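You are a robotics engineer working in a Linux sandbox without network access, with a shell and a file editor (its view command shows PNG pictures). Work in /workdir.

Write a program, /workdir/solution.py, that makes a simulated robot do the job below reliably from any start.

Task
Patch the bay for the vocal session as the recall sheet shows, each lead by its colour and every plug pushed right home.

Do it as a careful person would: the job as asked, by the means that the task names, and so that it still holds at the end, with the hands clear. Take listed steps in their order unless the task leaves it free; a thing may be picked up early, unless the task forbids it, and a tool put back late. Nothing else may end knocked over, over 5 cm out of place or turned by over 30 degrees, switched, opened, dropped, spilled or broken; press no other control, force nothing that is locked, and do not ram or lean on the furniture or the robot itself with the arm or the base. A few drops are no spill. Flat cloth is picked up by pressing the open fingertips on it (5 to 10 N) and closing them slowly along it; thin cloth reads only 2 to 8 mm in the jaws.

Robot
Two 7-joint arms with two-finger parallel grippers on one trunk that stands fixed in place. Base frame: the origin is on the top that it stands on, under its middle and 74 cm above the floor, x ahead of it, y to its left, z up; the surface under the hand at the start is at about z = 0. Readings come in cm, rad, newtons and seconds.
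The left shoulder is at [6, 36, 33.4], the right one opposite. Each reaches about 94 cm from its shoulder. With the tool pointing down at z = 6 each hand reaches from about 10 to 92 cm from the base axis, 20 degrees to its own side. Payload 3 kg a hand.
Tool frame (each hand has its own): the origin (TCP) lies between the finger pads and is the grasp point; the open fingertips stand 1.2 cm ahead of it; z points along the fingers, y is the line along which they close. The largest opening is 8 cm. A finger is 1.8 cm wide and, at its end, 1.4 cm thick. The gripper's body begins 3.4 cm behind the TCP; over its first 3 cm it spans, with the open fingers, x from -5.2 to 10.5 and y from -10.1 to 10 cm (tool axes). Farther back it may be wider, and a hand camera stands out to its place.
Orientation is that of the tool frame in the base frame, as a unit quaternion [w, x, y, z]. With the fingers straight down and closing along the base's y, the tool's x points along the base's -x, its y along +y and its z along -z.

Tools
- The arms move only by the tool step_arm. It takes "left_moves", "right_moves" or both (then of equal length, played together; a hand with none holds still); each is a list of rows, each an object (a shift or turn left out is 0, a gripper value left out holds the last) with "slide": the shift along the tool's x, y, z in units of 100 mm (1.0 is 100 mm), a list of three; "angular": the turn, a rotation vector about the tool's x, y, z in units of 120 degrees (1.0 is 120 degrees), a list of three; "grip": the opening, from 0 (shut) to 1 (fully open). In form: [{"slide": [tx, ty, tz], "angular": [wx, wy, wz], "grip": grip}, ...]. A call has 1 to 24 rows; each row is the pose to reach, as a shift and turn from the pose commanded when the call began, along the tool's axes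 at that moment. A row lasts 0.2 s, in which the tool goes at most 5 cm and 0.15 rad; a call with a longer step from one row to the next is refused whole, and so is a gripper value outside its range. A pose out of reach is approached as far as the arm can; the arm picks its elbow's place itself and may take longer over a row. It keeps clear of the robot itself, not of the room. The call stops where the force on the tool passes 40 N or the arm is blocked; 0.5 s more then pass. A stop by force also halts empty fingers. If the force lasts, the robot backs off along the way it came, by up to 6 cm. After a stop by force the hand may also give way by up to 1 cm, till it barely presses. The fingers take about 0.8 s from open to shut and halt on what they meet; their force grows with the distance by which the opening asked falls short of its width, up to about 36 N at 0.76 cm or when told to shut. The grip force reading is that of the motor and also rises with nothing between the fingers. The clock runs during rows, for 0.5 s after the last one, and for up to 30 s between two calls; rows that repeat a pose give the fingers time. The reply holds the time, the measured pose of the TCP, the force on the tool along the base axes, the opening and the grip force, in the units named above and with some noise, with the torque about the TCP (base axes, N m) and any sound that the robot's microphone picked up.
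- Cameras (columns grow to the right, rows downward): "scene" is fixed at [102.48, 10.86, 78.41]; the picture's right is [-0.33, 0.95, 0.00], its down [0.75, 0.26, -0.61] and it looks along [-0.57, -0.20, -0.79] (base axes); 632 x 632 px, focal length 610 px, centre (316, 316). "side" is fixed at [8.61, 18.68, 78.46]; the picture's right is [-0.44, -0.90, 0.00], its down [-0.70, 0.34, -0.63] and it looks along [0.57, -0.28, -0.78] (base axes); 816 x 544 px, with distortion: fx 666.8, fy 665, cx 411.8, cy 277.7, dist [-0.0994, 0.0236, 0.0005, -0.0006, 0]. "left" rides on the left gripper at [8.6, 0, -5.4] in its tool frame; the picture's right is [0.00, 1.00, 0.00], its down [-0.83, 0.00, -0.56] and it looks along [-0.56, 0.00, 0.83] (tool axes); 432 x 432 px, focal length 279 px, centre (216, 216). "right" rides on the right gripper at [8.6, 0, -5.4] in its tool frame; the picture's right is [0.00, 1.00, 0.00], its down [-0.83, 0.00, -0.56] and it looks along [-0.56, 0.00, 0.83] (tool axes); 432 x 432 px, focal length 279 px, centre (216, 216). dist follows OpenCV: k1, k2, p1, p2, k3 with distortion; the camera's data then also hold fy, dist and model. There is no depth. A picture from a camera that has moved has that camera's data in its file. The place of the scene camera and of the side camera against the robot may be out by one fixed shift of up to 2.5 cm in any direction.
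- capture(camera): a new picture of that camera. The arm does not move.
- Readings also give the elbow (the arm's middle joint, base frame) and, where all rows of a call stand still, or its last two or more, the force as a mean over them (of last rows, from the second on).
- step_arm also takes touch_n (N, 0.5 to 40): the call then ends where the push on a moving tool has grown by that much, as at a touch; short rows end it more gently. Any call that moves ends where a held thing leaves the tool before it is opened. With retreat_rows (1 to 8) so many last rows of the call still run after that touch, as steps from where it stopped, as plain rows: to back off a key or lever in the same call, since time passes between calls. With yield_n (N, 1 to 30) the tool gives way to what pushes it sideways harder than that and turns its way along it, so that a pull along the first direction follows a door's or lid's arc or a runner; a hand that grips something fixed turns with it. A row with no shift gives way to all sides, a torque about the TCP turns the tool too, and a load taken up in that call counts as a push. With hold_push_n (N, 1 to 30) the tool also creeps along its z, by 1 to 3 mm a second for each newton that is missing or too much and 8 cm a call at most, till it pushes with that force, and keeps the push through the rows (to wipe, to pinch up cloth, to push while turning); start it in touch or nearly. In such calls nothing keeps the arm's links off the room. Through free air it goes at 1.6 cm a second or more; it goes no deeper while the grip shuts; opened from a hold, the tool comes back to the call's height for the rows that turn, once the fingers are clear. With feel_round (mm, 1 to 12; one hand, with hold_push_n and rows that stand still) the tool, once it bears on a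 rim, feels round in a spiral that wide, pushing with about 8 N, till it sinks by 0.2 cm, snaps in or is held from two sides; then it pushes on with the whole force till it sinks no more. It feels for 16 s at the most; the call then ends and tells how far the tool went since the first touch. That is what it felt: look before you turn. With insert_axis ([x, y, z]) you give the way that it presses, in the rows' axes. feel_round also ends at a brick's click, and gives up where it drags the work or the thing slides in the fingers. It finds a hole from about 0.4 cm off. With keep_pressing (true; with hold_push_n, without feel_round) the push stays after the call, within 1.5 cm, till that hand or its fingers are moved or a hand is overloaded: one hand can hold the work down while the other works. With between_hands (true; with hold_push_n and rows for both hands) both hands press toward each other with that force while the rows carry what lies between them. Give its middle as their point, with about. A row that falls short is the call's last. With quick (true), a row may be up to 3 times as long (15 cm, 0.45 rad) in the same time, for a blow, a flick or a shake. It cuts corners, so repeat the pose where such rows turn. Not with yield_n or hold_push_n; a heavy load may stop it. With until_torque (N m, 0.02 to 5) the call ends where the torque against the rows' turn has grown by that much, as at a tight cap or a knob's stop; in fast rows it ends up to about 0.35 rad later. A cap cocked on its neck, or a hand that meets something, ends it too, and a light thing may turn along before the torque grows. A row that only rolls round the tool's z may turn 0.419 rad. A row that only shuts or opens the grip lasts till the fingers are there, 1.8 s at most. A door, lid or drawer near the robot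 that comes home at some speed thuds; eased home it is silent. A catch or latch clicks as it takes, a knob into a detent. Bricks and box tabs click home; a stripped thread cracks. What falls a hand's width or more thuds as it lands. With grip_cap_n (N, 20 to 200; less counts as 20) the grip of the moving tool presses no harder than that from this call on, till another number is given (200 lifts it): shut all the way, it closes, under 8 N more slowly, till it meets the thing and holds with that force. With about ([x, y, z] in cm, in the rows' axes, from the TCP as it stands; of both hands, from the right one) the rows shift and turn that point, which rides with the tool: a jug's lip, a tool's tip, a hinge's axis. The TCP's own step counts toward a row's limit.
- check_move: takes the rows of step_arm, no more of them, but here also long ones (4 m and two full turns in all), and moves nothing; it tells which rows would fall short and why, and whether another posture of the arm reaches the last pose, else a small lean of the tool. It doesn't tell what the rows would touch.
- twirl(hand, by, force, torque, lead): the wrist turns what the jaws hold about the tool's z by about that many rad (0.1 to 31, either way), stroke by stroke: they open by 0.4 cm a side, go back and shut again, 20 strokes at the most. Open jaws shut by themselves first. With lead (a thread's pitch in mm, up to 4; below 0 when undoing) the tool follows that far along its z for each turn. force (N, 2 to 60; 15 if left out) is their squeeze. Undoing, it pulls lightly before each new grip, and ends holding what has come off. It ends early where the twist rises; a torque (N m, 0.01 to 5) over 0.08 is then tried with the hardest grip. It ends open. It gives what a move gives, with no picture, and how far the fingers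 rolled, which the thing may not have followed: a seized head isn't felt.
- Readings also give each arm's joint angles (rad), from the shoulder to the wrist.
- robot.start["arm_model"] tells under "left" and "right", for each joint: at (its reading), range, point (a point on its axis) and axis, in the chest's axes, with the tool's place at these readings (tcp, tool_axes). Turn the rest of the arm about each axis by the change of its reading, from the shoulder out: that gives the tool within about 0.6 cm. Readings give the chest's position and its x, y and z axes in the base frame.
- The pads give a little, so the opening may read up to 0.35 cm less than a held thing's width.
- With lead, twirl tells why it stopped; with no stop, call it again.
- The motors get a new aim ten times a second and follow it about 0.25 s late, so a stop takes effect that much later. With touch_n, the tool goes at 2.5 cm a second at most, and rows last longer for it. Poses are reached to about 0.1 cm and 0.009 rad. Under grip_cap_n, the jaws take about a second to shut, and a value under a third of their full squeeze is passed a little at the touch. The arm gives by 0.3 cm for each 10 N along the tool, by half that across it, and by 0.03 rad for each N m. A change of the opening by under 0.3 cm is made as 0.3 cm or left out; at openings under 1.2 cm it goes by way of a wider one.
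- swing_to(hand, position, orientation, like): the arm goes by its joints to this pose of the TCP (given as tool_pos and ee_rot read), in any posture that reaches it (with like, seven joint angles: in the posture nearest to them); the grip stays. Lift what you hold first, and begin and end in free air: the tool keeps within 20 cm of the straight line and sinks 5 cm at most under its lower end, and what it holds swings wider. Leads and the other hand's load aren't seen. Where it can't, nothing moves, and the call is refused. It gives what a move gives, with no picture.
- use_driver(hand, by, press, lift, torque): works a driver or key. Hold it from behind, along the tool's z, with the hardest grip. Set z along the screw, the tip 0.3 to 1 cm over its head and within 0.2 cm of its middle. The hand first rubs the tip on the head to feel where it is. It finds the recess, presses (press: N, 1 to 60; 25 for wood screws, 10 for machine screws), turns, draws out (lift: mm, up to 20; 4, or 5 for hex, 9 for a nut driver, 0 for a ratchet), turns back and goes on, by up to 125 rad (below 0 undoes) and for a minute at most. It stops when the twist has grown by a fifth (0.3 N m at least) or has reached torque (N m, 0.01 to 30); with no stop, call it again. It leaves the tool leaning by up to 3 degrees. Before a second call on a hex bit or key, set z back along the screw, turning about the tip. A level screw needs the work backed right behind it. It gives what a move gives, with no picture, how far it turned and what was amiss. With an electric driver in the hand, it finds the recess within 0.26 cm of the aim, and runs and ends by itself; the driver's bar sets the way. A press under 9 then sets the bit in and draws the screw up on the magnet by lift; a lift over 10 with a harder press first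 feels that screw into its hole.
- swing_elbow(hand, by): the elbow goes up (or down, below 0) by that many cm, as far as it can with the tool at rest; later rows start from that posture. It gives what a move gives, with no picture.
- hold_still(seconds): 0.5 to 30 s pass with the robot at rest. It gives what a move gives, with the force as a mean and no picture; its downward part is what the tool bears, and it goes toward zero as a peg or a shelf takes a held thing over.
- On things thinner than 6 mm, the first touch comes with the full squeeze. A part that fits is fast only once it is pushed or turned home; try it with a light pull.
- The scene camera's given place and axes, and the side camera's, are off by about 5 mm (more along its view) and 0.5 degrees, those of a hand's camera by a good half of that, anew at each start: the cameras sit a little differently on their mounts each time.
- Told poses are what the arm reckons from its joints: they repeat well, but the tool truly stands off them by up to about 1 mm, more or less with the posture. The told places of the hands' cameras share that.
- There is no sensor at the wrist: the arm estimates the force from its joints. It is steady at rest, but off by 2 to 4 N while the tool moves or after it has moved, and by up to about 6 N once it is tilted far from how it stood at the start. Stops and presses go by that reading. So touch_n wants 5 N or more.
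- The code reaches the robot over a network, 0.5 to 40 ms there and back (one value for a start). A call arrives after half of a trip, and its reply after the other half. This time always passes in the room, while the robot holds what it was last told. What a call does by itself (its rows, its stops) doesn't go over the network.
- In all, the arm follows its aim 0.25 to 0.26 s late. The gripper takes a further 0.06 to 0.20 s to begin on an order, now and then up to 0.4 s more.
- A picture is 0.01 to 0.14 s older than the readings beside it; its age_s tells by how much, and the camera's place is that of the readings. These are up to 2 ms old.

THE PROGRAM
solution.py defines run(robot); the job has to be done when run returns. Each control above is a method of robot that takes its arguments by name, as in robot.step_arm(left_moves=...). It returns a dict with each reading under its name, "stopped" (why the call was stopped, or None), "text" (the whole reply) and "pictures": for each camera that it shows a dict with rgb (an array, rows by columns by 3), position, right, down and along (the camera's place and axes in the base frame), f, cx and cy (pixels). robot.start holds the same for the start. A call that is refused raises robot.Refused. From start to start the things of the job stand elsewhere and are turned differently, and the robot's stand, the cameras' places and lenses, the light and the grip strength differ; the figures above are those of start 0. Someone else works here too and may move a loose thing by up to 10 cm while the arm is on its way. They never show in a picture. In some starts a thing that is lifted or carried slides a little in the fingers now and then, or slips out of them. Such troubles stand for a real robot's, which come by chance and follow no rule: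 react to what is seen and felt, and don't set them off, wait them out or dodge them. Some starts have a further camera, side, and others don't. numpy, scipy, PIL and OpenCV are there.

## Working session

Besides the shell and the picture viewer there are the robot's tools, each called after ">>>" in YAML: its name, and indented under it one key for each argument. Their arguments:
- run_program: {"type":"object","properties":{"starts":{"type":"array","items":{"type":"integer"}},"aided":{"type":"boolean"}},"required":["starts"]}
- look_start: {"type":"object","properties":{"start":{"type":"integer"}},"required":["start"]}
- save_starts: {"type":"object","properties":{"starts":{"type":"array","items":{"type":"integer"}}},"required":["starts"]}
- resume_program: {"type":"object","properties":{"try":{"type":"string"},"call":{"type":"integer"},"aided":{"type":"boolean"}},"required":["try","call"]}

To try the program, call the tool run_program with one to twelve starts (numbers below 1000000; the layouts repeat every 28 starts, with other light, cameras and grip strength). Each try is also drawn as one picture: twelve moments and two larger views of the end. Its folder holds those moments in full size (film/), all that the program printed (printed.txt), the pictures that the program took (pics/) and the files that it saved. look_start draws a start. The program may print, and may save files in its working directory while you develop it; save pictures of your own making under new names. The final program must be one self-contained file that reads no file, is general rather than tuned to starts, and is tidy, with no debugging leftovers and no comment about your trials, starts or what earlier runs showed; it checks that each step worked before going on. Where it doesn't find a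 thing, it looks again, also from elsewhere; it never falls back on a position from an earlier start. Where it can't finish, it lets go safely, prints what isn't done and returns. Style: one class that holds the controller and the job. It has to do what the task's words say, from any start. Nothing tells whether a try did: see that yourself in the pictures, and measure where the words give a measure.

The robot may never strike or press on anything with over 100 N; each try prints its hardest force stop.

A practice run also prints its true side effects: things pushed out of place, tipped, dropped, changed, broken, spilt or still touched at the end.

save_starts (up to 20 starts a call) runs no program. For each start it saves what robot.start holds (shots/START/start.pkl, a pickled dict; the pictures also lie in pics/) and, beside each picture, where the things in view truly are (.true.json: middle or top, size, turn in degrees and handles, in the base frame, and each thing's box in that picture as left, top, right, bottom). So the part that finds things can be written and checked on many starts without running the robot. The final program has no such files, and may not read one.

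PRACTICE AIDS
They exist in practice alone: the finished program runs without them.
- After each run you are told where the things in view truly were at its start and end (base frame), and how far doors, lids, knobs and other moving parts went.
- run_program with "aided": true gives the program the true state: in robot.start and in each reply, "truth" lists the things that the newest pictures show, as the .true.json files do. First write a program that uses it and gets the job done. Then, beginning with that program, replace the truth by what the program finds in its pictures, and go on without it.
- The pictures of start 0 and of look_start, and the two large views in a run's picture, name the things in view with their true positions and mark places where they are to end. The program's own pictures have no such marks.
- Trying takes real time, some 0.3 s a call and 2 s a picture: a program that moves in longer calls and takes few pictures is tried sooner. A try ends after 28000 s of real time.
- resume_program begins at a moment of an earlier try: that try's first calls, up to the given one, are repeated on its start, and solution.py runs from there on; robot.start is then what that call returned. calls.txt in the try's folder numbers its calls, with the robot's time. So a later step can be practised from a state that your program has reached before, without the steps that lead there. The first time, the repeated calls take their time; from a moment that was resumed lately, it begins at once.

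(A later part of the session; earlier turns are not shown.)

>>> run_program:
  starts: [280,281,282,283,284,285,286,287,288,289,290,291]

```text
start 280: the program ran to its end; ended at 1191 s after 583 calls; force stops 0; side effects: none; picture: runs/034_start280/film.png
truly, at the start (base frame, cm): green jack lead middle [55.4, 0.6, 0.4]; green jack plug middle [57.2, -9.2, 0.7], turned 179.0 degrees; green jack plug middle [53.2, -9.2, 0.7], turned 179.0 degrees; red jack lead middle [37.6, 5.6, 0.4]; red jack plug middle [39.9, -4.1, 0.7], turned -178.0 degrees; red jack plug middle [36.0, -4.2, 0.7], turned -178.0 degrees; yellow jack lead middle [76.4, -1.5, 0.4]; yellow jack plug middle [76.5, -11.5, 0.7], turned 169.0 degrees; yellow jack plug middle [72.6, -10.7, 0.7], turned 169.0 degrees; purple jack lead middle [33.9, -4.1, 0.3]; purple jack plug middle [35.4, -14.2, 0.7], turned 163.0 degrees; purple jack plug middle [31.6, -13.0, 0.7], turned 163.0 degrees; orange jack lead middle [46.0, 1.2, 0.4]; orange jack plug middle [49.0, -8.3, 0.7], turned -174.0 degrees; orange jack plug middle [45.0, -8.8, 0.7], turned -174.0 degrees; white jack lead middle [62.8, 7.4, 0.4]
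truly, at the end (base frame, cm): green jack lead middle [57.3, -23.9, 12.5]; green jack plug middle [62.8, -23.1, 5.4], turned -129.0 degrees; green jack plug middle [53.6, -18.9, 5.4], turned -3.0 degrees; red jack lead middle [60.4, -20.7, 15.1]; red jack plug middle [62.8, -18.9, 5.4], turned -79.0 degrees; red jack plug middle [59.8, -23.1, 5.4], turned -85.0 degrees; yellow jack lead middle [55.7, -21.4, 15.0]; yellow jack plug middle [56.7, -18.9, 5.4], turned -74.0 degrees; yellow jack plug middle [56.7, -23.1, 5.4], turned -79.0 degrees; purple jack lead middle [55.6, -20.4, 8.7]; purple jack plug middle [53.6, -23.1, 5.4], turned 64.0 degrees; purple jack plug middle [59.8, -18.9, 5.4], turned 4.0 degrees; orange jack lead middle [46.2, -25.4, 10.0]; orange jack plug middle [44.2, -18.9, 5.4], turned 0.0 degrees; orange jack plug middle [50.5, -23.1, 5.4], turned 28.0 degrees; white jack lead middle [45.4, -23.2, 14.4]
Done: the bay is patched as the recall sheet shows.

start 281: the program ran to its end; ended at 1190 s after 588 calls; force stops 0; side effects: none; picture: runs/034_start281/film.png
truly, at the start (base frame, cm): green jack lead middle [58.4, 1.1, 0.4]; green jack plug middle [60.5, -8.7, 0.7], turned -179.0 degrees; green jack plug middle [56.5, -8.7, 0.7], turned -179.0 degrees; red jack lead middle [34.9, -9.0, 0.4]; red jack plug middle [33.7, -19.0, 0.7], turned 162.0 degrees; red jack plug middle [29.9, -17.7, 0.7], turned 162.0 degrees; yellow jack lead middle [72.6, -14.0, 0.4]; yellow jack plug middle [78.8, -21.8, 0.7], turned -153.0 degrees; yellow jack plug middle [75.2, -23.6, 0.7], turned -153.0 degrees; purple jack lead middle [31.2, 10.9, 0.3]; purple jack plug middle [33.8, 1.3, 0.7], turned -176.0 degrees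; purple jack plug middle [29.9, 1.0, 0.7], turned -176.0 degrees; orange jack lead middle [50.2, 1.2, 0.4]; orange jack plug middle [52.3, -8.6, 0.7], turned -180.0 degrees; orange jack plug middle [48.3, -8.6, 0.7], turned -180.0 degrees; white jack lead middle [67.2, 0.6, 0.4]
truly, at the end (base frame, cm): green jack lead middle [57.9, -23.2, 13.6]; green jack plug middle [62.9, -23.1, 5.4], turned -123.0 degrees; green jack plug middle [53.6, -18.9, 5.4], turned 5.0 degrees; red jack lead middle [60.9, -20.5, 15.1]; red jack plug middle [62.9, -18.9, 5.4], turned -75.0 degrees; red jack plug middle [59.8, -23.1, 5.4], turned -80.0 degrees; yellow jack lead middle [56.1, -20.9, 15.2]; yellow jack plug middle [56.7, -18.9, 5.4], turned -75.0 degrees; yellow jack plug middle [56.7, -23.1, 5.4], turned -86.0 degrees; purple jack lead middle [57.5, -24.0, 13.9]; purple jack plug middle [53.5, -23.1, 5.4], turned 32.0 degrees; purple jack plug middle [59.7, -18.9, 5.4], turned 5.0 degrees; orange jack lead middle [46.4, -25.5, 9.9]; orange jack plug middle [44.2, -18.9, 5.4], turned 6.0 degrees; orange jack plug middle [50.5, -23.1, 5.4], turned 31.0 degrees; white jack lead middle [45.4, -23.1, 14.5]
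Done: the bay is patched as the recall sheet shows.

start 282: the program ran to its end; ended at 1248 s after 632 calls; force stops 0; side effects: none; picture: runs/034_start282/film.png
truly, at the start (base frame, cm): green jack lead middle [55.7, 2.5, 0.4]; green jack plug middle [58.3, -7.1, 0.7], turned -176.0 degrees; green jack plug middle [54.3, -7.4, 0.7], turned -176.0 degrees; red jack lead middle [31.9, -8.9, 0.4]; red jack plug middle [31.0, -18.9, 0.7], turned 163.0 degrees; red jack plug middle [27.2, -17.7, 0.7], turned 163.0 degrees; yellow jack lead middle [79.9, -4.7, 0.4]; yellow jack plug middle [78.7, -14.6, 0.7], turned 161.0 degrees; yellow jack plug middle [74.9, -13.3, 0.7], turned 162.0 degrees; purple jack lead middle [32.3, 2.5, 0.4]; purple jack plug middle [32.7, -7.5, 0.7], turned 171.0 degrees; purple jack plug middle [28.8, -6.9, 0.7], turned 171.0 degrees; orange jack lead middle [48.0, 1.9, 0.4]; orange jack plug middle [49.8, -7.9, 0.7], turned 179.0 degrees; orange jack plug middle [45.8, -7.9, 0.7], turned 179.0 degrees; white jack lead middle [65.7, 1.1, 0.4]
truly, at the end (base frame, cm): green jack lead middle [57.6, -20.6, 14.7]; green jack plug middle [62.8, -23.1, 5.4], turned -121.0 degrees; green jack plug middle [53.6, -18.9, 5.4], turned 7.0 degrees; red jack lead middle [59.5, -20.2, 14.6]; red jack plug middle [62.9, -18.9, 5.4], turned -74.0 degrees; red jack plug middle [59.8, -23.1, 5.4], turned -90.0 degrees; yellow jack lead middle [57.0, -22.3, 15.0]; yellow jack plug middle [56.7, -18.9, 5.4], turned -62.0 degrees; yellow jack plug middle [56.7, -23.1, 5.4], turned -72.0 degrees; purple jack lead middle [56.1, -21.5, 15.0]; purple jack plug middle [53.5, -23.1, 5.4], turned 38.0 degrees; purple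 jack plug middle [59.8, -18.9, 5.4], turned -10.0 degrees; orange jack lead middle [46.4, -25.4, 9.6]; orange jack plug middle [44.2, -18.9, 5.4], turned 4.0 degrees; orange jack plug middle [50.5, -23.1, 5.4], turned 35.0 degrees; white jack lead middle [45.4, -22.3, 14.7]
Done: the bay is patched as the recall sheet shows.

start 283: the program ran to its end; ended at 1404 s after 656 calls; force stops 0; side effects: none; picture: runs/034_start283/film.png
truly, at the start (base frame, cm): green jack lead middle [56.3, -5.8, 0.4]; green jack plug middle [58.1, -15.6, 0.7], turned 179.0 degrees; green jack plug middle [54.1, -15.5, 0.7], turned 179.0 degrees; red jack lead middle [33.5, -15.5, 0.4]; red jack plug middle [32.7, -25.4, 0.7], turned 164.0 degrees; red jack plug middle [28.9, -24.4, 0.7], turned 164.0 degrees; yellow jack lead middle [78.5, -8.1, 0.4]; yellow jack plug middle [75.8, -17.7, 0.7], turned 153.0 degrees; yellow jack plug middle [72.2, -15.9, 0.7], turned 153.0 degrees; purple jack lead middle [32.9, 1.2, 0.4]; purple jack plug middle [31.7, -8.8, 0.7], turned 162.0 degrees; purple jack plug middle [27.9, -7.5, 0.7], turned 162.0 degrees; orange jack lead middle [44.6, -4.3, 0.4]; orange jack plug middle [48.1, -13.7, 0.7], turned -171.0 degrees; orange jack plug middle [44.2, -14.3, 0.7], turned -171.0 degrees; white jack lead middle [65.9, -0.7, 0.4]
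truly, at the end (base frame, cm): green jack lead middle [57.7, -28.5, 13.0]; green jack plug middle [62.9, -28.1, 5.4], turned -40.0 degrees; green jack plug middle [53.6, -23.9, 5.4], turned 4.0 degrees; red jack lead middle [63.9, -30.3, 10.9]; red jack plug middle [59.8, -28.1, 5.4], turned -7.0 degrees; red jack plug middle [62.9, -23.9, 5.4], turned 8.0 degrees; yellow jack lead middle [52.8, -28.8, 9.6]; yellow jack plug middle [56.7, -23.9, 5.4], turned -59.0 degrees; yellow jack plug middle [56.7, -28.1, 5.4], turned -67.0 degrees; purple jack lead middle [58.1, -29.8, 12.8]; purple jack plug middle [53.5, -28.1, 5.4], turned 23.0 degrees; purple jack plug middle [59.8, -23.9, 5.4], turned -7.0 degrees; orange jack lead middle [46.3, -30.4, 10.0]; orange jack plug middle [44.2, -23.9, 5.4], turned -1.0 degrees; orange jack plug middle [50.5, -28.1, 5.4], turned 28.0 degrees; white jack lead middle [45.6, -28.2, 14.3]
Done: the bay is patched as the recall sheet shows.

start 284: the program ran to its end; ended at 1166 s after 585 calls; force stops 0; side effects: none; picture: runs/034_start284/film.png
truly, at the start (base frame, cm): green jack lead middle [61.8, -5.1, 0.4]; green jack plug middle [61.0, -15.1, 0.7], turned 164.0 degrees; green jack plug middle [57.2, -14.0, 0.7], turned 164.0 degrees; red jack lead middle [45.5, 1.1, 1.0]; red jack plug middle [38.2, -5.1, 0.7], turned -44.0 degrees; red jack plug middle [36.5, -1.9, 0.8], turned -77.0 degrees; yellow jack lead middle [69.6, -2.5, 0.4]; yellow jack plug middle [76.5, -9.7, 0.7], turned -147.0 degrees; yellow jack plug middle [73.1, -11.8, 0.7], turned -147.0 degrees; purple jack lead middle [25.8, -8.2, 0.4]; purple jack plug middle [29.9, -17.3, 0.7], turned -167.0 degrees; purple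 jack plug middle [26.0, -18.2, 0.7], turned -167.0 degrees; orange jack lead middle [47.1, -0.2, 0.4]; orange jack plug middle [53.9, -7.6, 0.7], turned -150.0 degrees; orange jack plug middle [50.1, -9.8, 0.7], turned -151.0 degrees; white jack lead middle [78.9, -15.9, 0.4]
truly, at the end (base frame, cm): green jack lead middle [57.8, -28.4, 13.3]; green jack plug middle [62.9, -28.1, 5.4], turned -124.0 degrees; green jack plug middle [53.6, -23.9, 5.4], turned 4.0 degrees; red jack lead middle [61.3, -25.6, 15.1]; red jack plug middle [59.8, -28.1, 5.4], turned 94.0 degrees; red jack plug middle [62.9, -23.9, 5.4], turned 102.0 degrees; yellow jack lead middle [56.0, -26.0, 15.2]; yellow jack plug middle [56.7, -23.9, 5.4], turned -72.0 degrees; yellow jack plug middle [56.7, -28.1, 5.4], turned -78.0 degrees; purple jack lead middle [57.6, -29.3, 13.7]; purple jack plug middle [53.5, -28.1, 5.4], turned 25.0 degrees; purple jack plug middle [59.8, -23.9, 5.4], turned -11.0 degrees; orange jack lead middle [46.3, -30.4, 9.5]; orange jack plug middle [44.2, -23.9, 5.4], turned 4.0 degrees; orange jack plug middle [50.5, -28.1, 5.5], turned 28.0 degrees; white jack lead middle [45.3, -27.7, 14.7]
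Done: the bay is patched as the recall sheet shows.

start 285: the program ran to its end; ended at 1080 s after 542 calls; force stops 0; side effects: none; picture: runs/034_start285/film.png
truly, at the start (base frame, cm): green jack lead middle [57.4, 4.9, 0.4]; green jack plug middle [58.4, -4.7, 0.7], turned 173.0 degrees; green jack plug middle [54.5, -4.8, 0.7], turned 174.0 degrees; red jack lead middle [39.2, 0.1, 0.4]; red jack plug middle [40.6, -9.8, 0.7], turned 177.0 degrees; red jack plug middle [36.6, -9.6, 0.7], turned 177.0 degrees; yellow jack lead middle [74.2, -1.9, 0.4]; yellow jack plug middle [80.8, -9.5, 0.7], turned -151.0 degrees; yellow jack plug middle [77.3, -11.4, 0.7], turned -151.0 degrees; purple jack lead middle [29.6, -0.2, 0.4]; purple jack plug middle [31.3, -10.0, 0.7], turned 179.0 degrees; purple jack plug middle [27.3, -9.9, 0.7], turned 179.0 degrees; orange jack lead middle [48.7, 4.4, 0.4]; orange jack plug middle [49.7, -5.5, 0.7], turned 175.0 degrees; orange jack plug middle [45.8, -5.1, 0.7], turned 175.0 degrees; white jack lead middle [64.8, 4.0, 0.4]
truly, at the end (base frame, cm): green jack lead middle [57.8, -23.3, 13.5]; green jack plug middle [62.9, -23.1, 5.4], turned -129.0 degrees; green jack plug middle [53.6, -18.9, 5.4], turned -1.0 degrees; red jack lead middle [61.0, -20.7, 15.1]; red jack plug middle [62.9, -18.9, 5.4], turned -83.0 degrees; red jack plug middle [59.8, -23.1, 5.4], turned -89.0 degrees; yellow jack lead middle [55.9, -21.0, 15.2]; yellow jack plug middle [56.7, -18.9, 5.4], turned -67.0 degrees; yellow jack plug middle [56.7, -23.1, 5.4], turned -80.0 degrees; purple jack lead middle [57.4, -24.1, 13.8]; purple jack plug middle [53.5, -23.1, 5.4], turned 22.0 degrees; purple jack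 plug middle [59.7, -18.9, 5.4], turned 5.0 degrees; orange jack lead middle [46.2, -25.5, 10.1]; orange jack plug middle [44.3, -18.9, 5.4], turned -1.0 degrees; orange jack plug middle [50.5, -23.1, 5.4], turned 27.0 degrees; white jack lead middle [45.2, -22.6, 14.7]
Done: the bay is patched as the recall sheet shows.

start 286: the program ran to its end; ended at 1084 s after 551 calls; force stops 0; side effects: none; picture: runs/034_start286/film.png
truly, at the start (base frame, cm): green jack lead middle [58.1, 0.1, 0.4]; green jack plug middle [57.5, -9.8, 0.7], turned 165.0 degrees; green jack plug middle [53.6, -8.8, 0.7], turned 165.0 degrees; red jack lead middle [24.7, -10.7, 0.4]; red jack plug middle [31.4, -18.1, 0.7], turned -149.0 degrees; red jack plug middle [28.0, -20.2, 0.7], turned -149.0 degrees; yellow jack lead middle [78.6, 4.9, 0.4]; yellow jack plug middle [79.2, -5.1, 0.7], turned 172.0 degrees; yellow jack plug middle [75.2, -4.5, 0.7], turned 172.0 degrees; purple jack lead middle [29.8, 3.8, 0.4]; purple jack plug middle [33.1, -5.6, 0.7], turned -172.0 degrees; purple jack plug middle [29.1, -6.1, 0.7], turned -172.0 degrees; orange jack lead middle [44.8, 4.4, 0.4]; orange jack plug middle [47.8, -5.1, 0.7], turned -174.0 degrees; orange jack plug middle [43.8, -5.5, 0.7], turned -174.0 degrees; white jack lead middle [70.3, 3.5, 0.4]
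truly, at the end (base frame, cm): green jack lead middle [57.7, -23.5, 13.2]; green jack plug middle [62.8, -23.1, 5.4], turned -127.0 degrees; green jack plug middle [53.6, -18.9, 5.4], turned 8.0 degrees; red jack lead middle [60.9, -20.7, 15.1]; red jack plug middle [62.9, -18.9, 5.4], turned -82.0 degrees; red jack plug middle [59.8, -23.1, 5.4], turned -90.0 degrees; yellow jack lead middle [56.1, -21.0, 15.2]; yellow jack plug middle [56.7, -18.9, 5.4], turned -72.0 degrees; yellow jack plug middle [56.7, -23.1, 5.4], turned -80.0 degrees; purple jack lead middle [57.4, -24.4, 13.6]; purple jack plug middle [53.5, -23.1, 5.4], turned 30.0 degrees; purple jack plug middle [59.7, -18.9, 5.4], turned 6.0 degrees; orange jack lead middle [46.3, -25.5, 10.1]; orange jack plug middle [44.3, -18.9, 5.4], turned -1.0 degrees; orange jack plug middle [50.5, -23.1, 5.4], turned 30.0 degrees; white jack lead middle [45.3, -23.4, 14.3]
Done: the bay is patched as the recall sheet shows.

start 287: the program ran to its end; ended at 1141 s after 563 calls; force stops 0; side effects: none; picture: runs/034_start287/film.png
truly, at the start (base frame, cm): green jack lead middle [57.0, 2.6, 0.4]; green jack plug middle [58.9, -7.2, 0.7], turned 180.0 degrees; green jack plug middle [54.9, -7.2, 0.7], turned 180.0 degrees; red jack lead middle [39.8, 0.4, 0.4]; red jack plug middle [39.9, -9.5, 0.7], turned 169.0 degrees; red jack plug middle [36.0, -8.8, 0.7], turned 169.0 degrees; yellow jack lead middle [71.3, -8.3, 0.4]; yellow jack plug middle [77.3, -16.3, 0.7], turned -155.0 degrees; yellow jack plug middle [73.7, -18.0, 0.7], turned -155.0 degrees; purple jack lead middle [32.5, 5.6, 0.4]; purple jack plug middle [30.8, -4.3, 0.7], turned 159.0 degrees; purple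 jack plug middle [27.1, -2.8, 0.7], turned 159.0 degrees; orange jack lead middle [47.1, 5.7, 0.4]; orange jack plug middle [50.4, -3.8, 0.7], turned -172.0 degrees; orange jack plug middle [46.4, -4.3, 0.7], turned -172.0 degrees; white jack lead middle [66.5, -0.6, 0.7]
truly, at the end (base frame, cm): green jack lead middle [58.2, -21.7, 14.8]; green jack plug middle [53.5, -18.9, 5.4], turned 5.0 degrees; green jack plug middle [62.8, -23.1, 5.4], turned -14.0 degrees; red jack lead middle [58.5, -19.7, 13.9]; red jack plug middle [62.8, -18.9, 5.4], turned -65.0 degrees; red jack plug middle [59.8, -23.1, 5.4], turned -74.0 degrees; yellow jack lead middle [55.0, -21.8, 14.9]; yellow jack plug middle [56.6, -18.9, 5.4], turned -63.0 degrees; yellow jack plug middle [56.7, -23.1, 5.4], turned -71.0 degrees; purple jack lead middle [57.4, -25.2, 12.6]; purple jack plug middle [53.5, -23.1, 5.4], turned 26.0 degrees; purple jack plug middle [59.7, -18.9, 5.4], turned 1.0 degrees; orange jack lead middle [46.0, -25.4, 10.5]; orange jack plug middle [44.2, -18.9, 5.4], turned -5.0 degrees; orange jack plug middle [50.5, -23.1, 5.4], turned 26.0 degrees; white jack lead middle [44.9, -21.6, 14.9]
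Done: the bay is patched as the recall sheet shows.

start 288: the program ran to its end; ended at 1119 s after 559 calls; force stops 0; side effects: none; picture: runs/034_start288/film.png
truly, at the start (base frame, cm): green jack lead middle [60.5, -0.2, 0.4]; green jack plug middle [60.5, -10.1, 0.7], turned 168.0 degrees; green jack plug middle [56.6, -9.3, 0.7], turned 169.0 degrees; red jack lead middle [36.4, 0.7, 0.4]; red jack plug middle [39.5, -8.8, 0.7], turned -174.0 degrees; red jack plug middle [35.5, -9.3, 0.7], turned -173.0 degrees; yellow jack lead middle [74.9, -9.2, 0.4]; yellow jack plug middle [78.8, -18.4, 0.7], turned -168.0 degrees; yellow jack plug middle [74.9, -19.3, 0.7], turned -168.0 degrees; purple jack lead middle [27.6, -0.8, 0.4]; purple jack plug middle [29.6, -10.6, 0.7], turned -180.0 degrees; purple jack plug middle [25.6, -10.7, 0.7], turned -180.0 degrees; orange jack lead middle [49.7, 1.8, 0.4]; orange jack plug middle [52.4, -7.8, 0.7], turned -176.0 degrees; orange jack plug middle [48.4, -8.1, 0.7], turned -176.0 degrees; white jack lead middle [66.5, 1.7, 0.4]
truly, at the end (base frame, cm): green jack lead middle [57.7, -23.4, 13.3]; green jack plug middle [62.8, -23.1, 5.4], turned -99.0 degrees; green jack plug middle [53.6, -18.9, 5.4], turned 0.0 degrees; red jack lead middle [61.0, -20.7, 15.1]; red jack plug middle [62.9, -18.9, 5.4], turned -84.0 degrees; red jack plug middle [59.8, -23.1, 5.4], turned -88.0 degrees; yellow jack lead middle [56.0, -20.9, 15.2]; yellow jack plug middle [56.7, -18.9, 5.4], turned -80.0 degrees; yellow jack plug middle [56.7, -23.1, 5.4], turned -85.0 degrees; purple jack lead middle [57.5, -24.1, 13.8]; purple jack plug middle [53.5, -23.1, 5.4], turned 30.0 degrees;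 purple jack plug middle [59.7, -18.9, 5.4], turned 1.0 degrees; orange jack lead middle [46.1, -25.4, 10.3]; orange jack plug middle [44.2, -18.9, 5.4], turned 1.0 degrees; orange jack plug middle [50.4, -23.1, 5.4], turned 25.0 degrees; white jack lead middle [45.4, -23.0, 14.5]
Done: the bay is patched as the recall sheet shows.

start 289: the program ran to its end; ended at 1074 s after 536 calls; force stops 0; side effects: none; picture: runs/034_start289/film.png
truly, at the start (base frame, cm): green jack lead middle [56.7, 2.6, 0.4]; green jack plug middle [57.2, -7.3, 0.7], turned 172.0 degrees; green jack plug middle [53.3, -6.8, 0.7], turned 172.0 degrees; red jack lead middle [37.3, 0.1, 0.4]; red jack plug middle [39.6, -9.5, 0.7], turned -178.0 degrees; red jack plug middle [35.6, -9.8, 0.7], turned -180.0 degrees; yellow jack lead middle [75.7, -9.8, 0.4]; yellow jack plug middle [76.2, -19.8, 0.7], turned 171.0 degrees; yellow jack plug middle [72.2, -19.2, 0.7], turned 171.0 degrees; purple jack lead middle [30.8, -5.5, 0.4]; purple jack plug middle [29.5, -15.5, 0.7], turned 161.0 degrees; purple jack plug middle [25.7, -14.1, 0.7], turned 161.0 degrees; orange jack lead middle [43.5, 2.7, 0.4]; orange jack plug middle [48.7, -5.8, 0.7], turned -160.0 degrees; orange jack plug middle [45.0, -7.2, 0.7], turned -160.0 degrees; white jack lead middle [64.1, 2.4, 0.4]
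truly, at the end (base frame, cm): green jack lead middle [57.5, -23.7, 12.8]; green jack plug middle [62.9, -23.1, 5.4], turned -30.0 degrees; green jack plug middle [53.6, -18.9, 5.4], turned 10.0 degrees; red jack lead middle [59.2, -20.1, 14.5]; red jack plug middle [62.8, -18.9, 5.4], turned -75.0 degrees; red jack plug middle [59.8, -23.1, 5.4], turned -82.0 degrees; yellow jack lead middle [56.1, -21.0, 15.2]; yellow jack plug middle [56.7, -18.9, 5.4], turned -76.0 degrees; yellow jack plug middle [56.7, -23.1, 5.4], turned -82.0 degrees; purple jack lead middle [57.4, -24.8, 13.0]; purple jack plug middle [53.5, -23.1, 5.4], turned 34.0 degrees; purple jack plug middle [59.7, -18.9, 5.4], turned 5.0 degrees; orange jack lead middle [46.2, -25.5, 10.1]; orange jack plug middle [44.2, -18.9, 5.4], turned 0.0 degrees; orange jack plug middle [50.5, -23.1, 5.4], turned 27.0 degrees; white jack lead middle [45.4, -23.2, 14.4]
Done: the bay is patched as the recall sheet shows.

start 290: the program ran to its end; ended at 1093 s after 546 calls; force stops 0; side effects: none; picture: runs/034_start290/film.png
truly, at the start (base frame, cm): green jack lead middle [59.3, 5.2, 0.4]; green jack plug middle [60.1, -4.7, 0.7], turned 173.0 degrees; green jack plug middle [56.2, -4.3, 0.7], turned 173.0 degrees; red jack lead middle [36.9, 6.2, 0.4]; red jack plug middle [41.6, -2.7, 0.7], turned -164.0 degrees; red jack plug middle [37.7, -3.8, 0.7], turned -164.0 degrees; yellow jack lead middle [72.9, 3.0, 0.4]; yellow jack plug middle [79.6, -4.4, 0.7], turned -149.0 degrees; yellow jack plug middle [76.2, -6.4, 0.7], turned -149.0 degrees; purple jack lead middle [26.0, -2.6, 0.4]; purple jack plug middle [30.0, -11.8, 0.7], turned -168.0 degrees; purple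 jack plug middle [26.1, -12.6, 0.7], turned -168.0 degrees; orange jack lead middle [51.2, 1.7, 0.4]; orange jack plug middle [52.4, -8.2, 0.7], turned 176.0 degrees; orange jack plug middle [48.4, -7.9, 0.7], turned 176.0 degrees; white jack lead middle [72.3, -7.6, 0.4]
truly, at the end (base frame, cm): green jack lead middle [57.8, -23.2, 13.7]; green jack plug middle [62.8, -23.1, 5.4], turned -126.0 degrees; green jack plug middle [53.6, -18.9, 5.4], turned -2.0 degrees; red jack lead middle [60.8, -20.6, 15.1]; red jack plug middle [62.9, -18.9, 5.4], turned -92.0 degrees; red jack plug middle [59.8, -23.1, 5.4], turned -89.0 degrees; yellow jack lead middle [56.0, -21.0, 15.2]; yellow jack plug middle [56.7, -18.9, 5.4], turned -67.0 degrees; yellow jack plug middle [56.7, -23.1, 5.4], turned -85.0 degrees; purple jack lead middle [57.3, -23.8, 14.1]; purple jack plug middle [53.5, -23.1, 5.4], turned 33.0 degrees; purple jack plug middle [59.8, -18.9, 5.4], turned -10.0 degrees; orange jack lead middle [46.0, -25.4, 10.7]; orange jack plug middle [44.2, -18.9, 5.4], turned -6.0 degrees; orange jack plug middle [50.4, -23.1, 5.4], turned 23.0 degrees; white jack lead middle [45.4, -22.4, 14.7]
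Done: the bay is patched as the recall sheet shows.

start 291: the program ran to its end; ended at 1115 s after 570 calls; force stops 0; side effects: none; picture: runs/034_start291/film.png
truly, at the start (base frame, cm): green jack lead middle [52.7, 5.5, 0.4]; green jack plug middle [57.6, -3.1, 0.7], turned -162.0 degrees; green jack plug middle [53.8, -4.4, 0.7], turned -162.0 degrees; red jack lead middle [37.6, 3.1, 0.4]; red jack plug middle [39.9, -6.6, 0.7], turned -178.0 degrees; red jack plug middle [35.9, -6.7, 0.7], turned -178.0 degrees; yellow jack lead middle [70.1, -10.8, 0.4]; yellow jack plug middle [76.1, -18.8, 0.7], turned -155.0 degrees; yellow jack plug middle [72.5, -20.6, 0.7], turned -154.0 degrees; purple jack lead middle [29.2, -12.7, 0.4]; purple jack plug middle [33.9, -21.5, 0.7], turned -163.0 degrees; purple jack plug middle [30.1, -22.6, 0.7], turned -163.0 degrees; orange jack lead middle [44.8, 3.7, 0.4]; orange jack plug middle [48.7, -5.5, 0.7], turned -169.0 degrees; orange jack plug middle [44.8, -6.3, 0.7], turned -168.0 degrees; white jack lead middle [62.2, 5.1, 0.3]
truly, at the end (base frame, cm): green jack lead middle [57.7, -23.3, 13.5]; green jack plug middle [62.9, -23.1, 5.4], turned -124.0 degrees; green jack plug middle [53.6, -18.9, 5.4], turned 3.0 degrees; red jack lead middle [60.9, -20.7, 15.1]; red jack plug middle [62.9, -18.9, 5.4], turned -97.0 degrees; red jack plug middle [59.8, -23.1, 5.4], turned -94.0 degrees; yellow jack lead middle [55.9, -20.9, 15.2]; yellow jack plug middle [56.7, -18.9, 5.4], turned -85.0 degrees; yellow jack plug middle [56.7, -23.1, 5.4], turned -93.0 degrees; purple jack lead middle [57.3, -24.0, 13.9]; purple jack plug middle [53.5, -23.1, 5.4], turned 33.0 degrees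; purple jack plug middle [59.8, -18.9, 5.4], turned -7.0 degrees; orange jack lead middle [46.2, -25.4, 9.9]; orange jack plug middle [44.2, -18.9, 5.4], turned -3.0 degrees; orange jack plug middle [50.5, -23.1, 5.4], turned 27.0 degrees; white jack lead middle [45.5, -22.6, 14.6]
Done: the bay is patched as the recall sheet shows.
```

View /workdir/runs/034_start284/film.png

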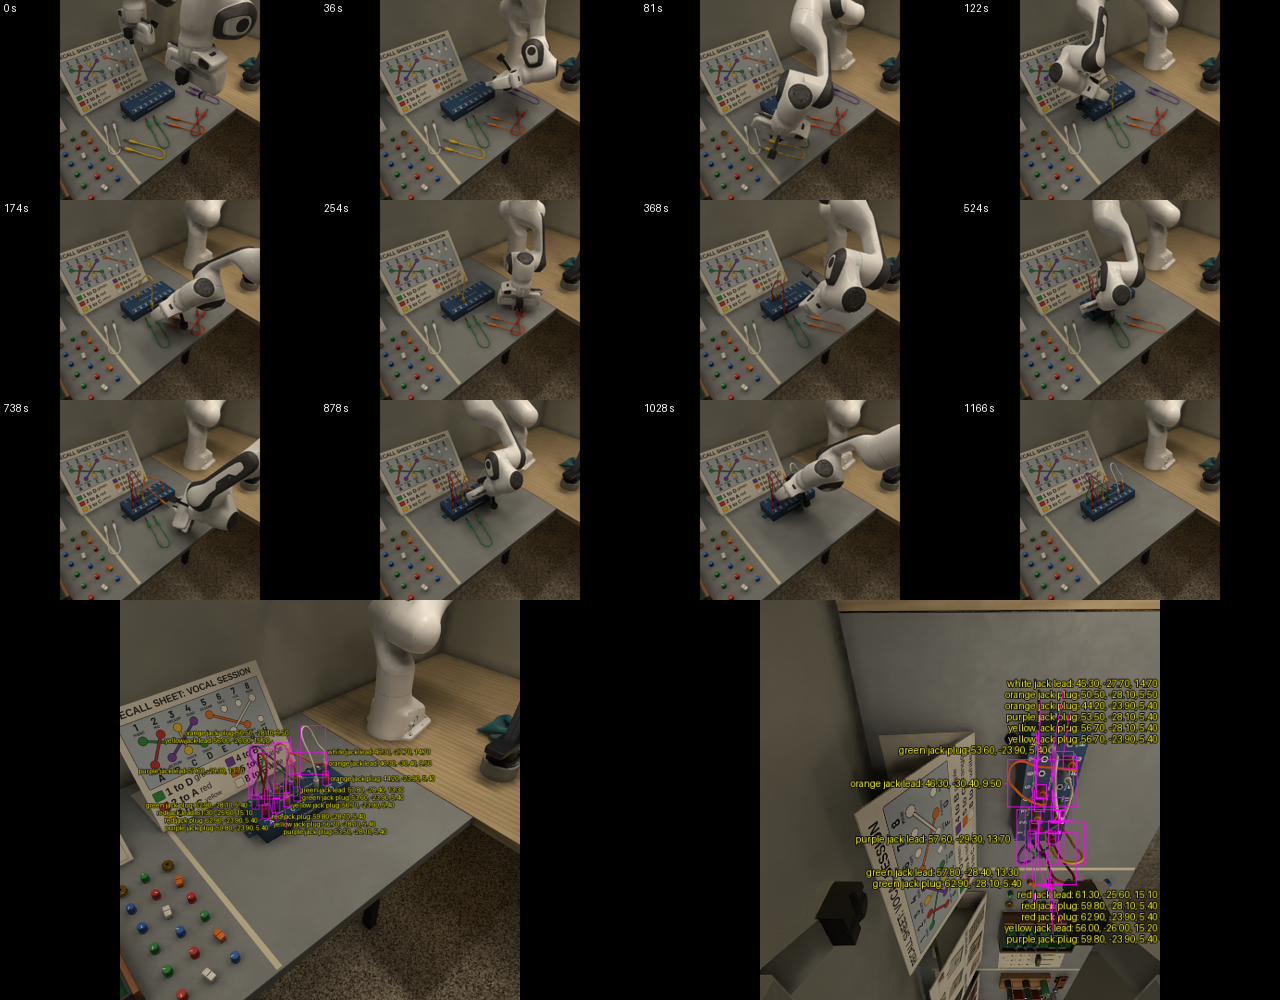

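```bash
cd /workdir/dev; cat sn.py; python3 sn.py 032 | grep -i "197\|orange" | head -40; awk '/#395 st/{f=1} f{print; n++} n>14{exit}' ../runs/032_start197/log.txt | cut -c1-220; grep -n "def " dbg.py
```

```text
# estimated standing out at the snap against the true height afterwards
from off import *
import re
R=[]
for p in sorted(sum([glob.glob('/workdir/runs/%s_*/log.txt'%a) for a in sys.argv[1:]],[])):
    L=open(p).readlines(); held=None; n=0
    for i,l in enumerate(L):
        if l.startswith('> advance'): col=l.split()[2]
        m=re.match(r'< held v(\d+) .* -> p(\d+)\((.*?)\)',l)
        if m: held=(np.radians(float(m[2])),*eval(m[3])); n=0; v=int(m[1])
        if l.startswith(' * ') and ' st ' in l and l.count('(')>1: n+=1
        if l.startswith(' * ') and 'snap' in l and col!='white' and held:
            t=eval(re.search(r'\(.*?\)',l)[0]); est=t[2]-5-held[3]*np.cos(held[0])-held[1]*np.sin(held[0]); z=None
            for k in range(v+1,v+9):
                try: T=pickle.load(open(p.replace('log.txt','v%03d.pkl'%k),'rb'))['truth']
                except: break
                T=[q for q in T if q['name']==col+' jack plug' and norm(np.array(q['centre'][:2])-t[:2])<2]
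                if T: z=T[0]['centre'][2]; break
            if z: R.append((z,est,n,col[0],p.split('/')[-2][1:].replace('_start','/')))
from collections import defaultdict
G=defaultdict(list)
for r in R: G[r[0],r[2]<=2].append(r)
for k in sorted(G):
    e=np.array([r[1] for r in G[k]]); print(k,len(e),np.percentile(e,[0,5,50,95,100]),[(r[3],r[4],round(r[1],2)) for r in G[k]][:8] if k[0]>5.45 else '')
(5.5, True) 1 [0.03 0.03 0.03 0.03 0.03] [('o', '32/197', np.float64(0.03))]
 * #395 st l (50.11,-22.38,8.64) F4 w1.30 sank (0.04,0.06,-0.72) | t817 [0.6, 0.9, 0.4, 1.9, 0.2, -0.4, -0.5]
   #396 st l (50.08,-22.38,8.65) F4 w1.30   | t818 [0.6, 0.9, 0.4, 1.9, 0.2, -0.4, -0.5]
   raw stopped in row 4 (left hand): it sank and bears again, or is held from two sides; the commanded pose is now the measured one
 * #397 st l (50.04,-22.41,7.45) F2 w1.30 sank (-0.03,0.01,-1.20) heard=snap | t826 [0.6, 0.9, 0.4, 1.9, 0.2, -0.5, -0.5]
   #398 st l (50.05,-22.48,7.63) F5 w2.00   | t827 [0.6, 0.9, 0.4, 1.9, 0.2, -0.5, -0.5]
   #399 st l (48.71,-20.48,17.12) F1 w2.00   | t831 [0.6, 0.7, 0.4, 2.1, 0.2, -0.4, -0.5]
   #400 st l (48.49,-20.22,26.22) F1 w2.00   | t836 [0.6, 0.4, 0.4, 2.1, 0.3, -0.2, -0.4]
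   #401 st l (48.52,-20.22,27.50) F1 w2.00   | t837 [0.6, 0.4, 0.4, 2.1, 0.3, -0.2, -0.4]
> advance white #401 v61
   #402 sw l (60.35,-3.93,26.53) F2 w2.00   | t839 [0.3, 0.3, 0.3, 1.9, 0.4, 0.6, -0.4]
   #403 sw l (62.84,-2.33,10.43) F2 w2.00   | t840 [0.3, 0.7, 0.2, 1.8, 0.4, 0.6, -0.4]
   #404 st l (62.83,-2.34,10.44) F2 w7.96   | t842 [0.3, 0.7, 0.2, 1.8, 0.4, 0.6, -0.4]
   view v61 left
   #407 sw l (66.91,-3.68,10.90) F1 w7.96   | t845 [0.3, 0.9, 0.4, 1.4, -0.0, 0.9, -1.6]
   view v62 left
7:def log(*a): builtins.print(*a, file=_log)
9:    def __init__(s, r): s.r = r; s.start = r.start; s.Refused = r.Refused; s.n = 0; s.truth = None
10:    def __getattr__(s, name):
11:        def f(**kw):
26:def fmt(v):
36:def state(j): return {k: getattr(j, k) for k in ('arms', 'grey', 'correction', 'mount', 'bay', 'bay_for', 'sheet', 'patch', 'proud', 'loose', 'parked', 'aim')}
37:def true_plugs(j, colour):
39:def held_str(h): return 'p%.0f(%.2f,%.2f,%.2f)' % (np.degrees(np.arctan2(-h[1][0], -h[1][2])), *h[0])
40:def trace(name, before=False):
43:    def f(self, *a, **k):
66:def as_view(self, name, picture):
74:def adjust(self, hand, seen):
81:def look_at(self, *a, **k):
86:def run(robot):
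91:def resumed(robot, path):
```

```bash
cd /workdir/dev; python3 sn.py 032 033 | cut -c1-200; for d in ../runs/03[23]_*; do awk -v d=$(basename $d) '/^> advance/{c=$3; n[c]++} c=="orange" && n[c]==2 && /^< held/{h=$6} c=="orange" && n[c]==2 && /^< carry/{s=$3 $4} c=="orange" && n[c]==2 && /snap/{print d,h,s,$5,$6,$7,$9}' $d/log.txt; done
```

```text
(5.4, False) 8 [-0.32 -0.19  0.31  0.74  0.8 ] 
(5.4, True) 231 [-0.9  -0.2  -0.02  0.31  0.84] 
(5.5, True) 1 [0.03 0.03 0.03 0.03 0.03] [('o', '32/197', np.float64(0.03))]
032_start196 p44(1.02,-0.03,2.26) S(h30c7) (50.03,-22.48,7.33) F3 w1.26 (-0.06,0.04,-1.16)
032_start197 p48(1.28,-0.02,2.20) S(h30c7) (50.04,-22.41,7.45) F2 w1.30 (-0.03,0.01,-1.20)
032_start198 p43(0.98,-0.00,2.26) S(h40c7 (50.00,-22.51,7.58) F2 w1.29 (0.00,0.00,-1.29)
032_start201 p43(0.94,0.02,2.26) S(h30c7 (50.11,-22.42,7.38) F2 w1.27 (-0.07,0.04,-1.33)
032_start202 p43(0.88,-0.02,2.21) S(h30c7) (50.03,-22.37,7.29) F3 w1.28 (-0.05,0.01,-1.27)
032_start204 p44(1.02,-0.00,2.18) S(h30c7) (50.09,-22.44,7.33) F5 w1.30 (-0.01,0.04,-1.26)
032_start205 p45(0.99,-0.01,2.24) S(h30c7) (50.17,-22.56,7.52) F2 w1.30 (-0.02,0.04,-1.29)
032_start206 p43(0.96,0.03,2.27) S(h30c7) (50.12,-22.49,7.61) F3 w1.29 (-0.01,0.00,-0.59)
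032_start207 p42(0.96,-0.05,2.30) S(h30c7) (50.03,-22.39,7.43) F3 w1.22 (-0.08,0.04,-1.26)
032_start208 p44(0.98,0.01,2.18) S(h30c7) (50.19,-22.48,7.30) F3 w1.25 (0.02,-0.07,-1.25)
032_start210 p43(0.99,0.03,2.23) S(h30c7) (50.00,-22.26,7.33) F2 w1.30 (-0.07,0.07,-1.41)
032_start211 p43(1.02,-0.01,2.17) S(h30c7) (50.15,-22.54,8.08) F3 w1.25 (-0.06,0.05,-0.62)
033_start212 p44(0.93,-0.01,2.19) S(h0c1) (44.28,-18.05,7.22) F3 w1.24 (-0.08,0.00,-1.12)
033_start214 p44(0.94,0.01,2.16) S(h30c7) (50.02,-22.43,7.31) F4 w1.25 (-0.03,0.02,-1.27)
033_start215 p43(0.96,0.01,2.25) S(h30c7) (49.98,-22.41,7.34) F3 w1.28 (-0.04,0.00,-1.10)
033_start216 p43(0.94,0.03,2.22) S(h0c1) (44.26,-18.07,7.24) F2 w1.27 (0.01,0.03,-1.25)
033_start218 p43(0.98,-0.03,2.21) S(h30c7) (50.06,-22.41,7.37) F2 w1.30 (-0.01,-0.06,-1.25)
033_start219 p44(0.97,0.02,2.20) S(h30c6) (50.01,-22.40,7.28) F2 w1.24 (0.01,0.00,-1.20)
033_start220 p43(0.95,0.00,2.24) S(h30c7) (50.08,-22.43,7.28) F3 w1.26 (0.06,-0.05,-1.23)
033_start221 p45(1.03,-0.00,2.21) S(h30c7) (50.00,-22.37,7.12) F6 w1.27 (0.05,-0.04,-1.17)
033_start222 p44(1.05,-0.02,2.25) S(h30c7) (49.99,-22.44,7.33) F3 w1.29 (-0.02,0.01,-1.23)
033_start223 p45(0.99,0.01,2.22) S(h30c7) (50.05,-22.41,7.33) F1 w1.25 (0.02,-0.01,-1.19)
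033_start228 p44(1.00,-0.02,2.18) S(h30c6) (50.11,-27.58,8.10) F2 w1.27 (-0.02,0.07,-0.78)
033_start237 p44(0.91,0.01,2.21) S(h30c7) (50.01,-22.33,7.28) F2 w1.23 (0.01,0.01,-1.29)
```

```bash
cd /workdir/dev; cat dbg.py | sed -n 1,90p; for d in ../runs/03[23]_*; do awk '/^> advance/{c=$3} /^< reach/{k=$(NF-1) $NF} /^< carry/{s=$0; sub(/.*S\(h[-0-9]* /,"",s); sub(/\).*/,"",s)} /snap/{print c,s}' $d/log.txt | awk '{n[$1]++; print $1 n[$1], $2, $3}'; done | sort | uniq -c | awk '{a[$2]=a[$2] " " $3 substr($4,1,1) "x" $1} END{for(k in a) print k, a[k]}' | sort
```

```text
# ======================= development harness
import pickle, time, traceback, builtins
np.set_printoptions(precision=2, suppress=True, linewidth=200)
_log = open("log.txt", "w", buffering=1)
def log(*a): builtins.print(*a, file=_log)
class Proxy:
    def __init__(s, r): s.r = r; s.start = r.start; s.Refused = r.Refused; s.n = 0; s.truth = None
    def __getattr__(s, name):
        def f(**kw):
            try: o = getattr(s.r, name)(**kw)
            except s.Refused as e:
                log('   REFUSED', name, e); raise
            s.n += 1; s.truth = o.get('truth')
            h = kw.get('hand') or ('left' if 'left_moves' in kw else 'right' if 'right_moves' in kw else None)
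            if 'feel_round' in kw: log('   raw', o['stopped'])
            if h:
                st = (o['stopped'] or '').split(';')[0].split('): ')[-1].replace('it sank and bears again, or is held from two sides', 'sank').replace('the force on the tool passed its limit', 'FORCE').split('(')[0][:70]
                extra = ' '.join(fmt(v) if 'went' in k else f'{k}={v}' for k, v in o.items() if 'sound' in k or 'heard' in k or 'went' in k)
                loud = st or extra or norm(o[h + '_contact_force']) > 9
                log((' * ' if loud else '   ') + '#%d' % s.n, name[:2], h[0], fmt(o[h + '_tool_pos']), 'F%.0f' % norm(o[h + '_contact_force']), 'w%.2f' % o[h + '_gripper_width'],
                    st, extra, '| t%.0f' % o['time_s'], np.round(o[h + '_joint angles'], 1).tolist())
            return o
        return f
def fmt(v):
    if isinstance(v, np.ndarray): return str(np.round(v[:3, 2:].T if v.shape == (4, 4) else v, 2).tolist()).replace(' ', '') if v.size <= 16 else 'arr'
    if isinstance(v, SimpleNamespace):
        if hasattr(v, 'raw'): return 'v%d' % v.n
        if hasattr(v, 'hold'): return 'G(%s s%.0f%s c%.0f/%.0f at%s side%s)' % (v.hand[0], np.degrees(np.arccos(v.hold[2, 2])), ' o%.1f' % v.opening if v.opening != OPEN else '', v.cost, v.crowding, fmt(v.plug[0].round(1)), fmt(v.side.round(1)))
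        return 'S(h%.0f c%.0f%s)' % (v.heading, getattr(v, 'cost', 0), ' staged' * bool(v.staged) + ' STRAIGHTEN' * getattr(v, 'straighten', False))
    if isinstance(v, (list, tuple)): return '(' + ','.join(fmt(x) for x in v) + ')'
    if isinstance(v, dict): return '{' + ' '.join(f'{fmt(k)}:{fmt(x)}' for k, x in v.items()) + '}'
    if isinstance(v, (float, np.floating)): return '%.2f' % v
    return str(v)
def state(j): return {k: getattr(j, k) for k in ('arms', 'grey', 'correction', 'mount', 'bay', 'bay_for', 'sheet', 'patch', 'proud', 'loose', 'parked', 'aim')}
def true_plugs(j, colour):
    return ' '.join('%.1f,%.1f,%.1f/%d' % (*t['centre'], t.get('tilt')) for t in j.robot.truth or [] if t['name'] == f'{colour} jack plug')
def held_str(h): return 'p%.0f(%.2f,%.2f,%.2f)' % (np.degrees(np.arctan2(-h[1][0], -h[1][2])), *h[0])
def trace(name, before=False):
    if not hasattr(PatchJob, name): return
    static = isinstance(PatchJob.__dict__[name], staticmethod); g = getattr(PatchJob, name)
    def f(self, *a, **k):
        c = next((x for x in a if isinstance(x, str) and x in HUES), None)
        if name == 'advance': self.colour = c
        if name == 'held_plug': c = self.colour
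        if name == 'reach': log('< reach', fmt(a[1]), getattr(a[1], 'socket', ''))
        if before:
            log('>', name, c or '', '#%d' % self.robot.n, 'v%d' % (self.nv + 1))
            pickle.dump(state(self), open('s%03d.pkl' % self.robot.n, 'wb'))
        try: r = g(*a, **k) if static else g(self, *a, **k)
        except Exception as e:
            if not hasattr(e, 'told'): log('! ', name, 'failed:', str(e)[:110] if type(e) in (RuntimeError, LookupError) else traceback.format_exc())
            e.told = 1; raise
        T = 'TRUE ' + true_plugs(self, c) if c and self.robot.truth else ''
        if name == 'held_plug': log('< held v%d' % self.nv, held_str(a[1]), '->', held_str(r), T)
        elif name == 'confirm': log(('< ' if abs(r - a[2]).max() > 0.25 else '   ') + 'confirm v%d' % self.nv, 'moved', fmt(r - a[2]))
        elif name == 'inspect': log('< inspect v%d' % self.nv, ' '.join('%s:%.2f' % ('12345678ABCDEFGH'[8 * s[0] + s[1]], p) for s, p in sorted(self.proud.items())), 'TRUE off:', ' '.join('%s%.1f' % (t['name'][0], t['centre'][2] - 5.4) for t in self.robot.truth or [] if 'plug' in t['name'] and t['centre'][2] > 2 and t['centre'][2] != 5.4))
        elif name in ('search', 'seating', 'choose_seat', 'choose_grasp'): log('  ', name, fmt(a), '->', fmt(r))
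        elif name == 'choose_relay': log('< choose_relay', fmt(r), r and fmt(r.spot))
        elif name == 'carry': log('< carry', fmt(r[1]))
        elif r is not None and name != 'reach': log('<', name, fmt(r), T if name == 'find' else '')
        return r
    setattr(PatchJob, name, f)
_as_view = PatchJob.as_view
def as_view(self, name, picture):
    v = _as_view(self, name, picture); v.n = self.nv = getattr(self, 'nv', -1) + 1
    d = {k: x for k, x in vars(v).items() if k not in ('raw', 'rgb', 'clear', 'shades', 'map')}
    d['png'] = cv2.imencode('.png', v.raw)[1]; d['truth'] = self.robot.truth; d['state'] = state(self)
    pickle.dump(d, open('v%03d.pkl' % v.n, 'wb')); log('   view v%d' % v.n, name)
    return v
PatchJob.as_view = as_view
_adjust = PatchJob.adjust
def adjust(self, hand, seen):
    _adjust(self, hand, seen); c = self.correction[hand]
    log('calib', hand, [len(s[1]) for s in seen], c[:3, 3], np.degrees(rotation_vector(c)), 'bay', self.bay[:3, 3], np.degrees(rotation_vector(self.bay))[2].round(2), 'grey', self.grey[hand])
PatchJob.adjust = adjust
for n in ('spot_bay', 'sheet_pose', 'search', 'held_plug', 'seating', 'confirm', 'choose_grasp', 'choose_seat', 'choose_relay', 'choose_with_room', 'carry', 'find', 'inspect', 'enter', 'release', 'reach'): trace(n)
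for n in ('advance', 'recover', 'relay', 'survey', 'reseat', 'replug', 'make_room', 'unhook', 'straighten'): trace(n, True)
_look_at = PatchJob.look_at
def look_at(self, *a, **k):
    try: return _look_at(self, *a, **k)
    except (RuntimeError, LookupError) as e:
        log('!  look_at', fmt(a), e); raise
PatchJob.look_at = look_at
def run(robot):
    t = time.time(); j = PatchJob(Proxy(robot))
    try: j.work()
    except Exception: log(traceback.format_exc())
    log('END', fmt(j.proud), '%.0fs' % (time.time() - t))
green1  c1x4 c2x16 c3x4
green2  c16sx1 c17sx1 c18sx1 c2x15 c3x1 c30sx1 c31sx1 c32sx1 c4sx1 c5sx1
orange1  c1x24
orange2  c11x1 c6x2 c7x19 c7sx2
purple1  c11x2 c12x3 c3x6 c4x9 c5x4
purple2  c10x1 c3x1 c4x14 c5x8
red1  c0x1 c2x21 c3x1 c4sx1
red2  c0x23 c15sx1
white1  c1x2 c2x18 c3x4
white2  c1x4 c2x4 c3x2 c4x3 c5x1 c6x1 c7x5 c8x4
yellow1  c2x22 c3x1 c4sx1
yellow2  c0x22 c3x2
```

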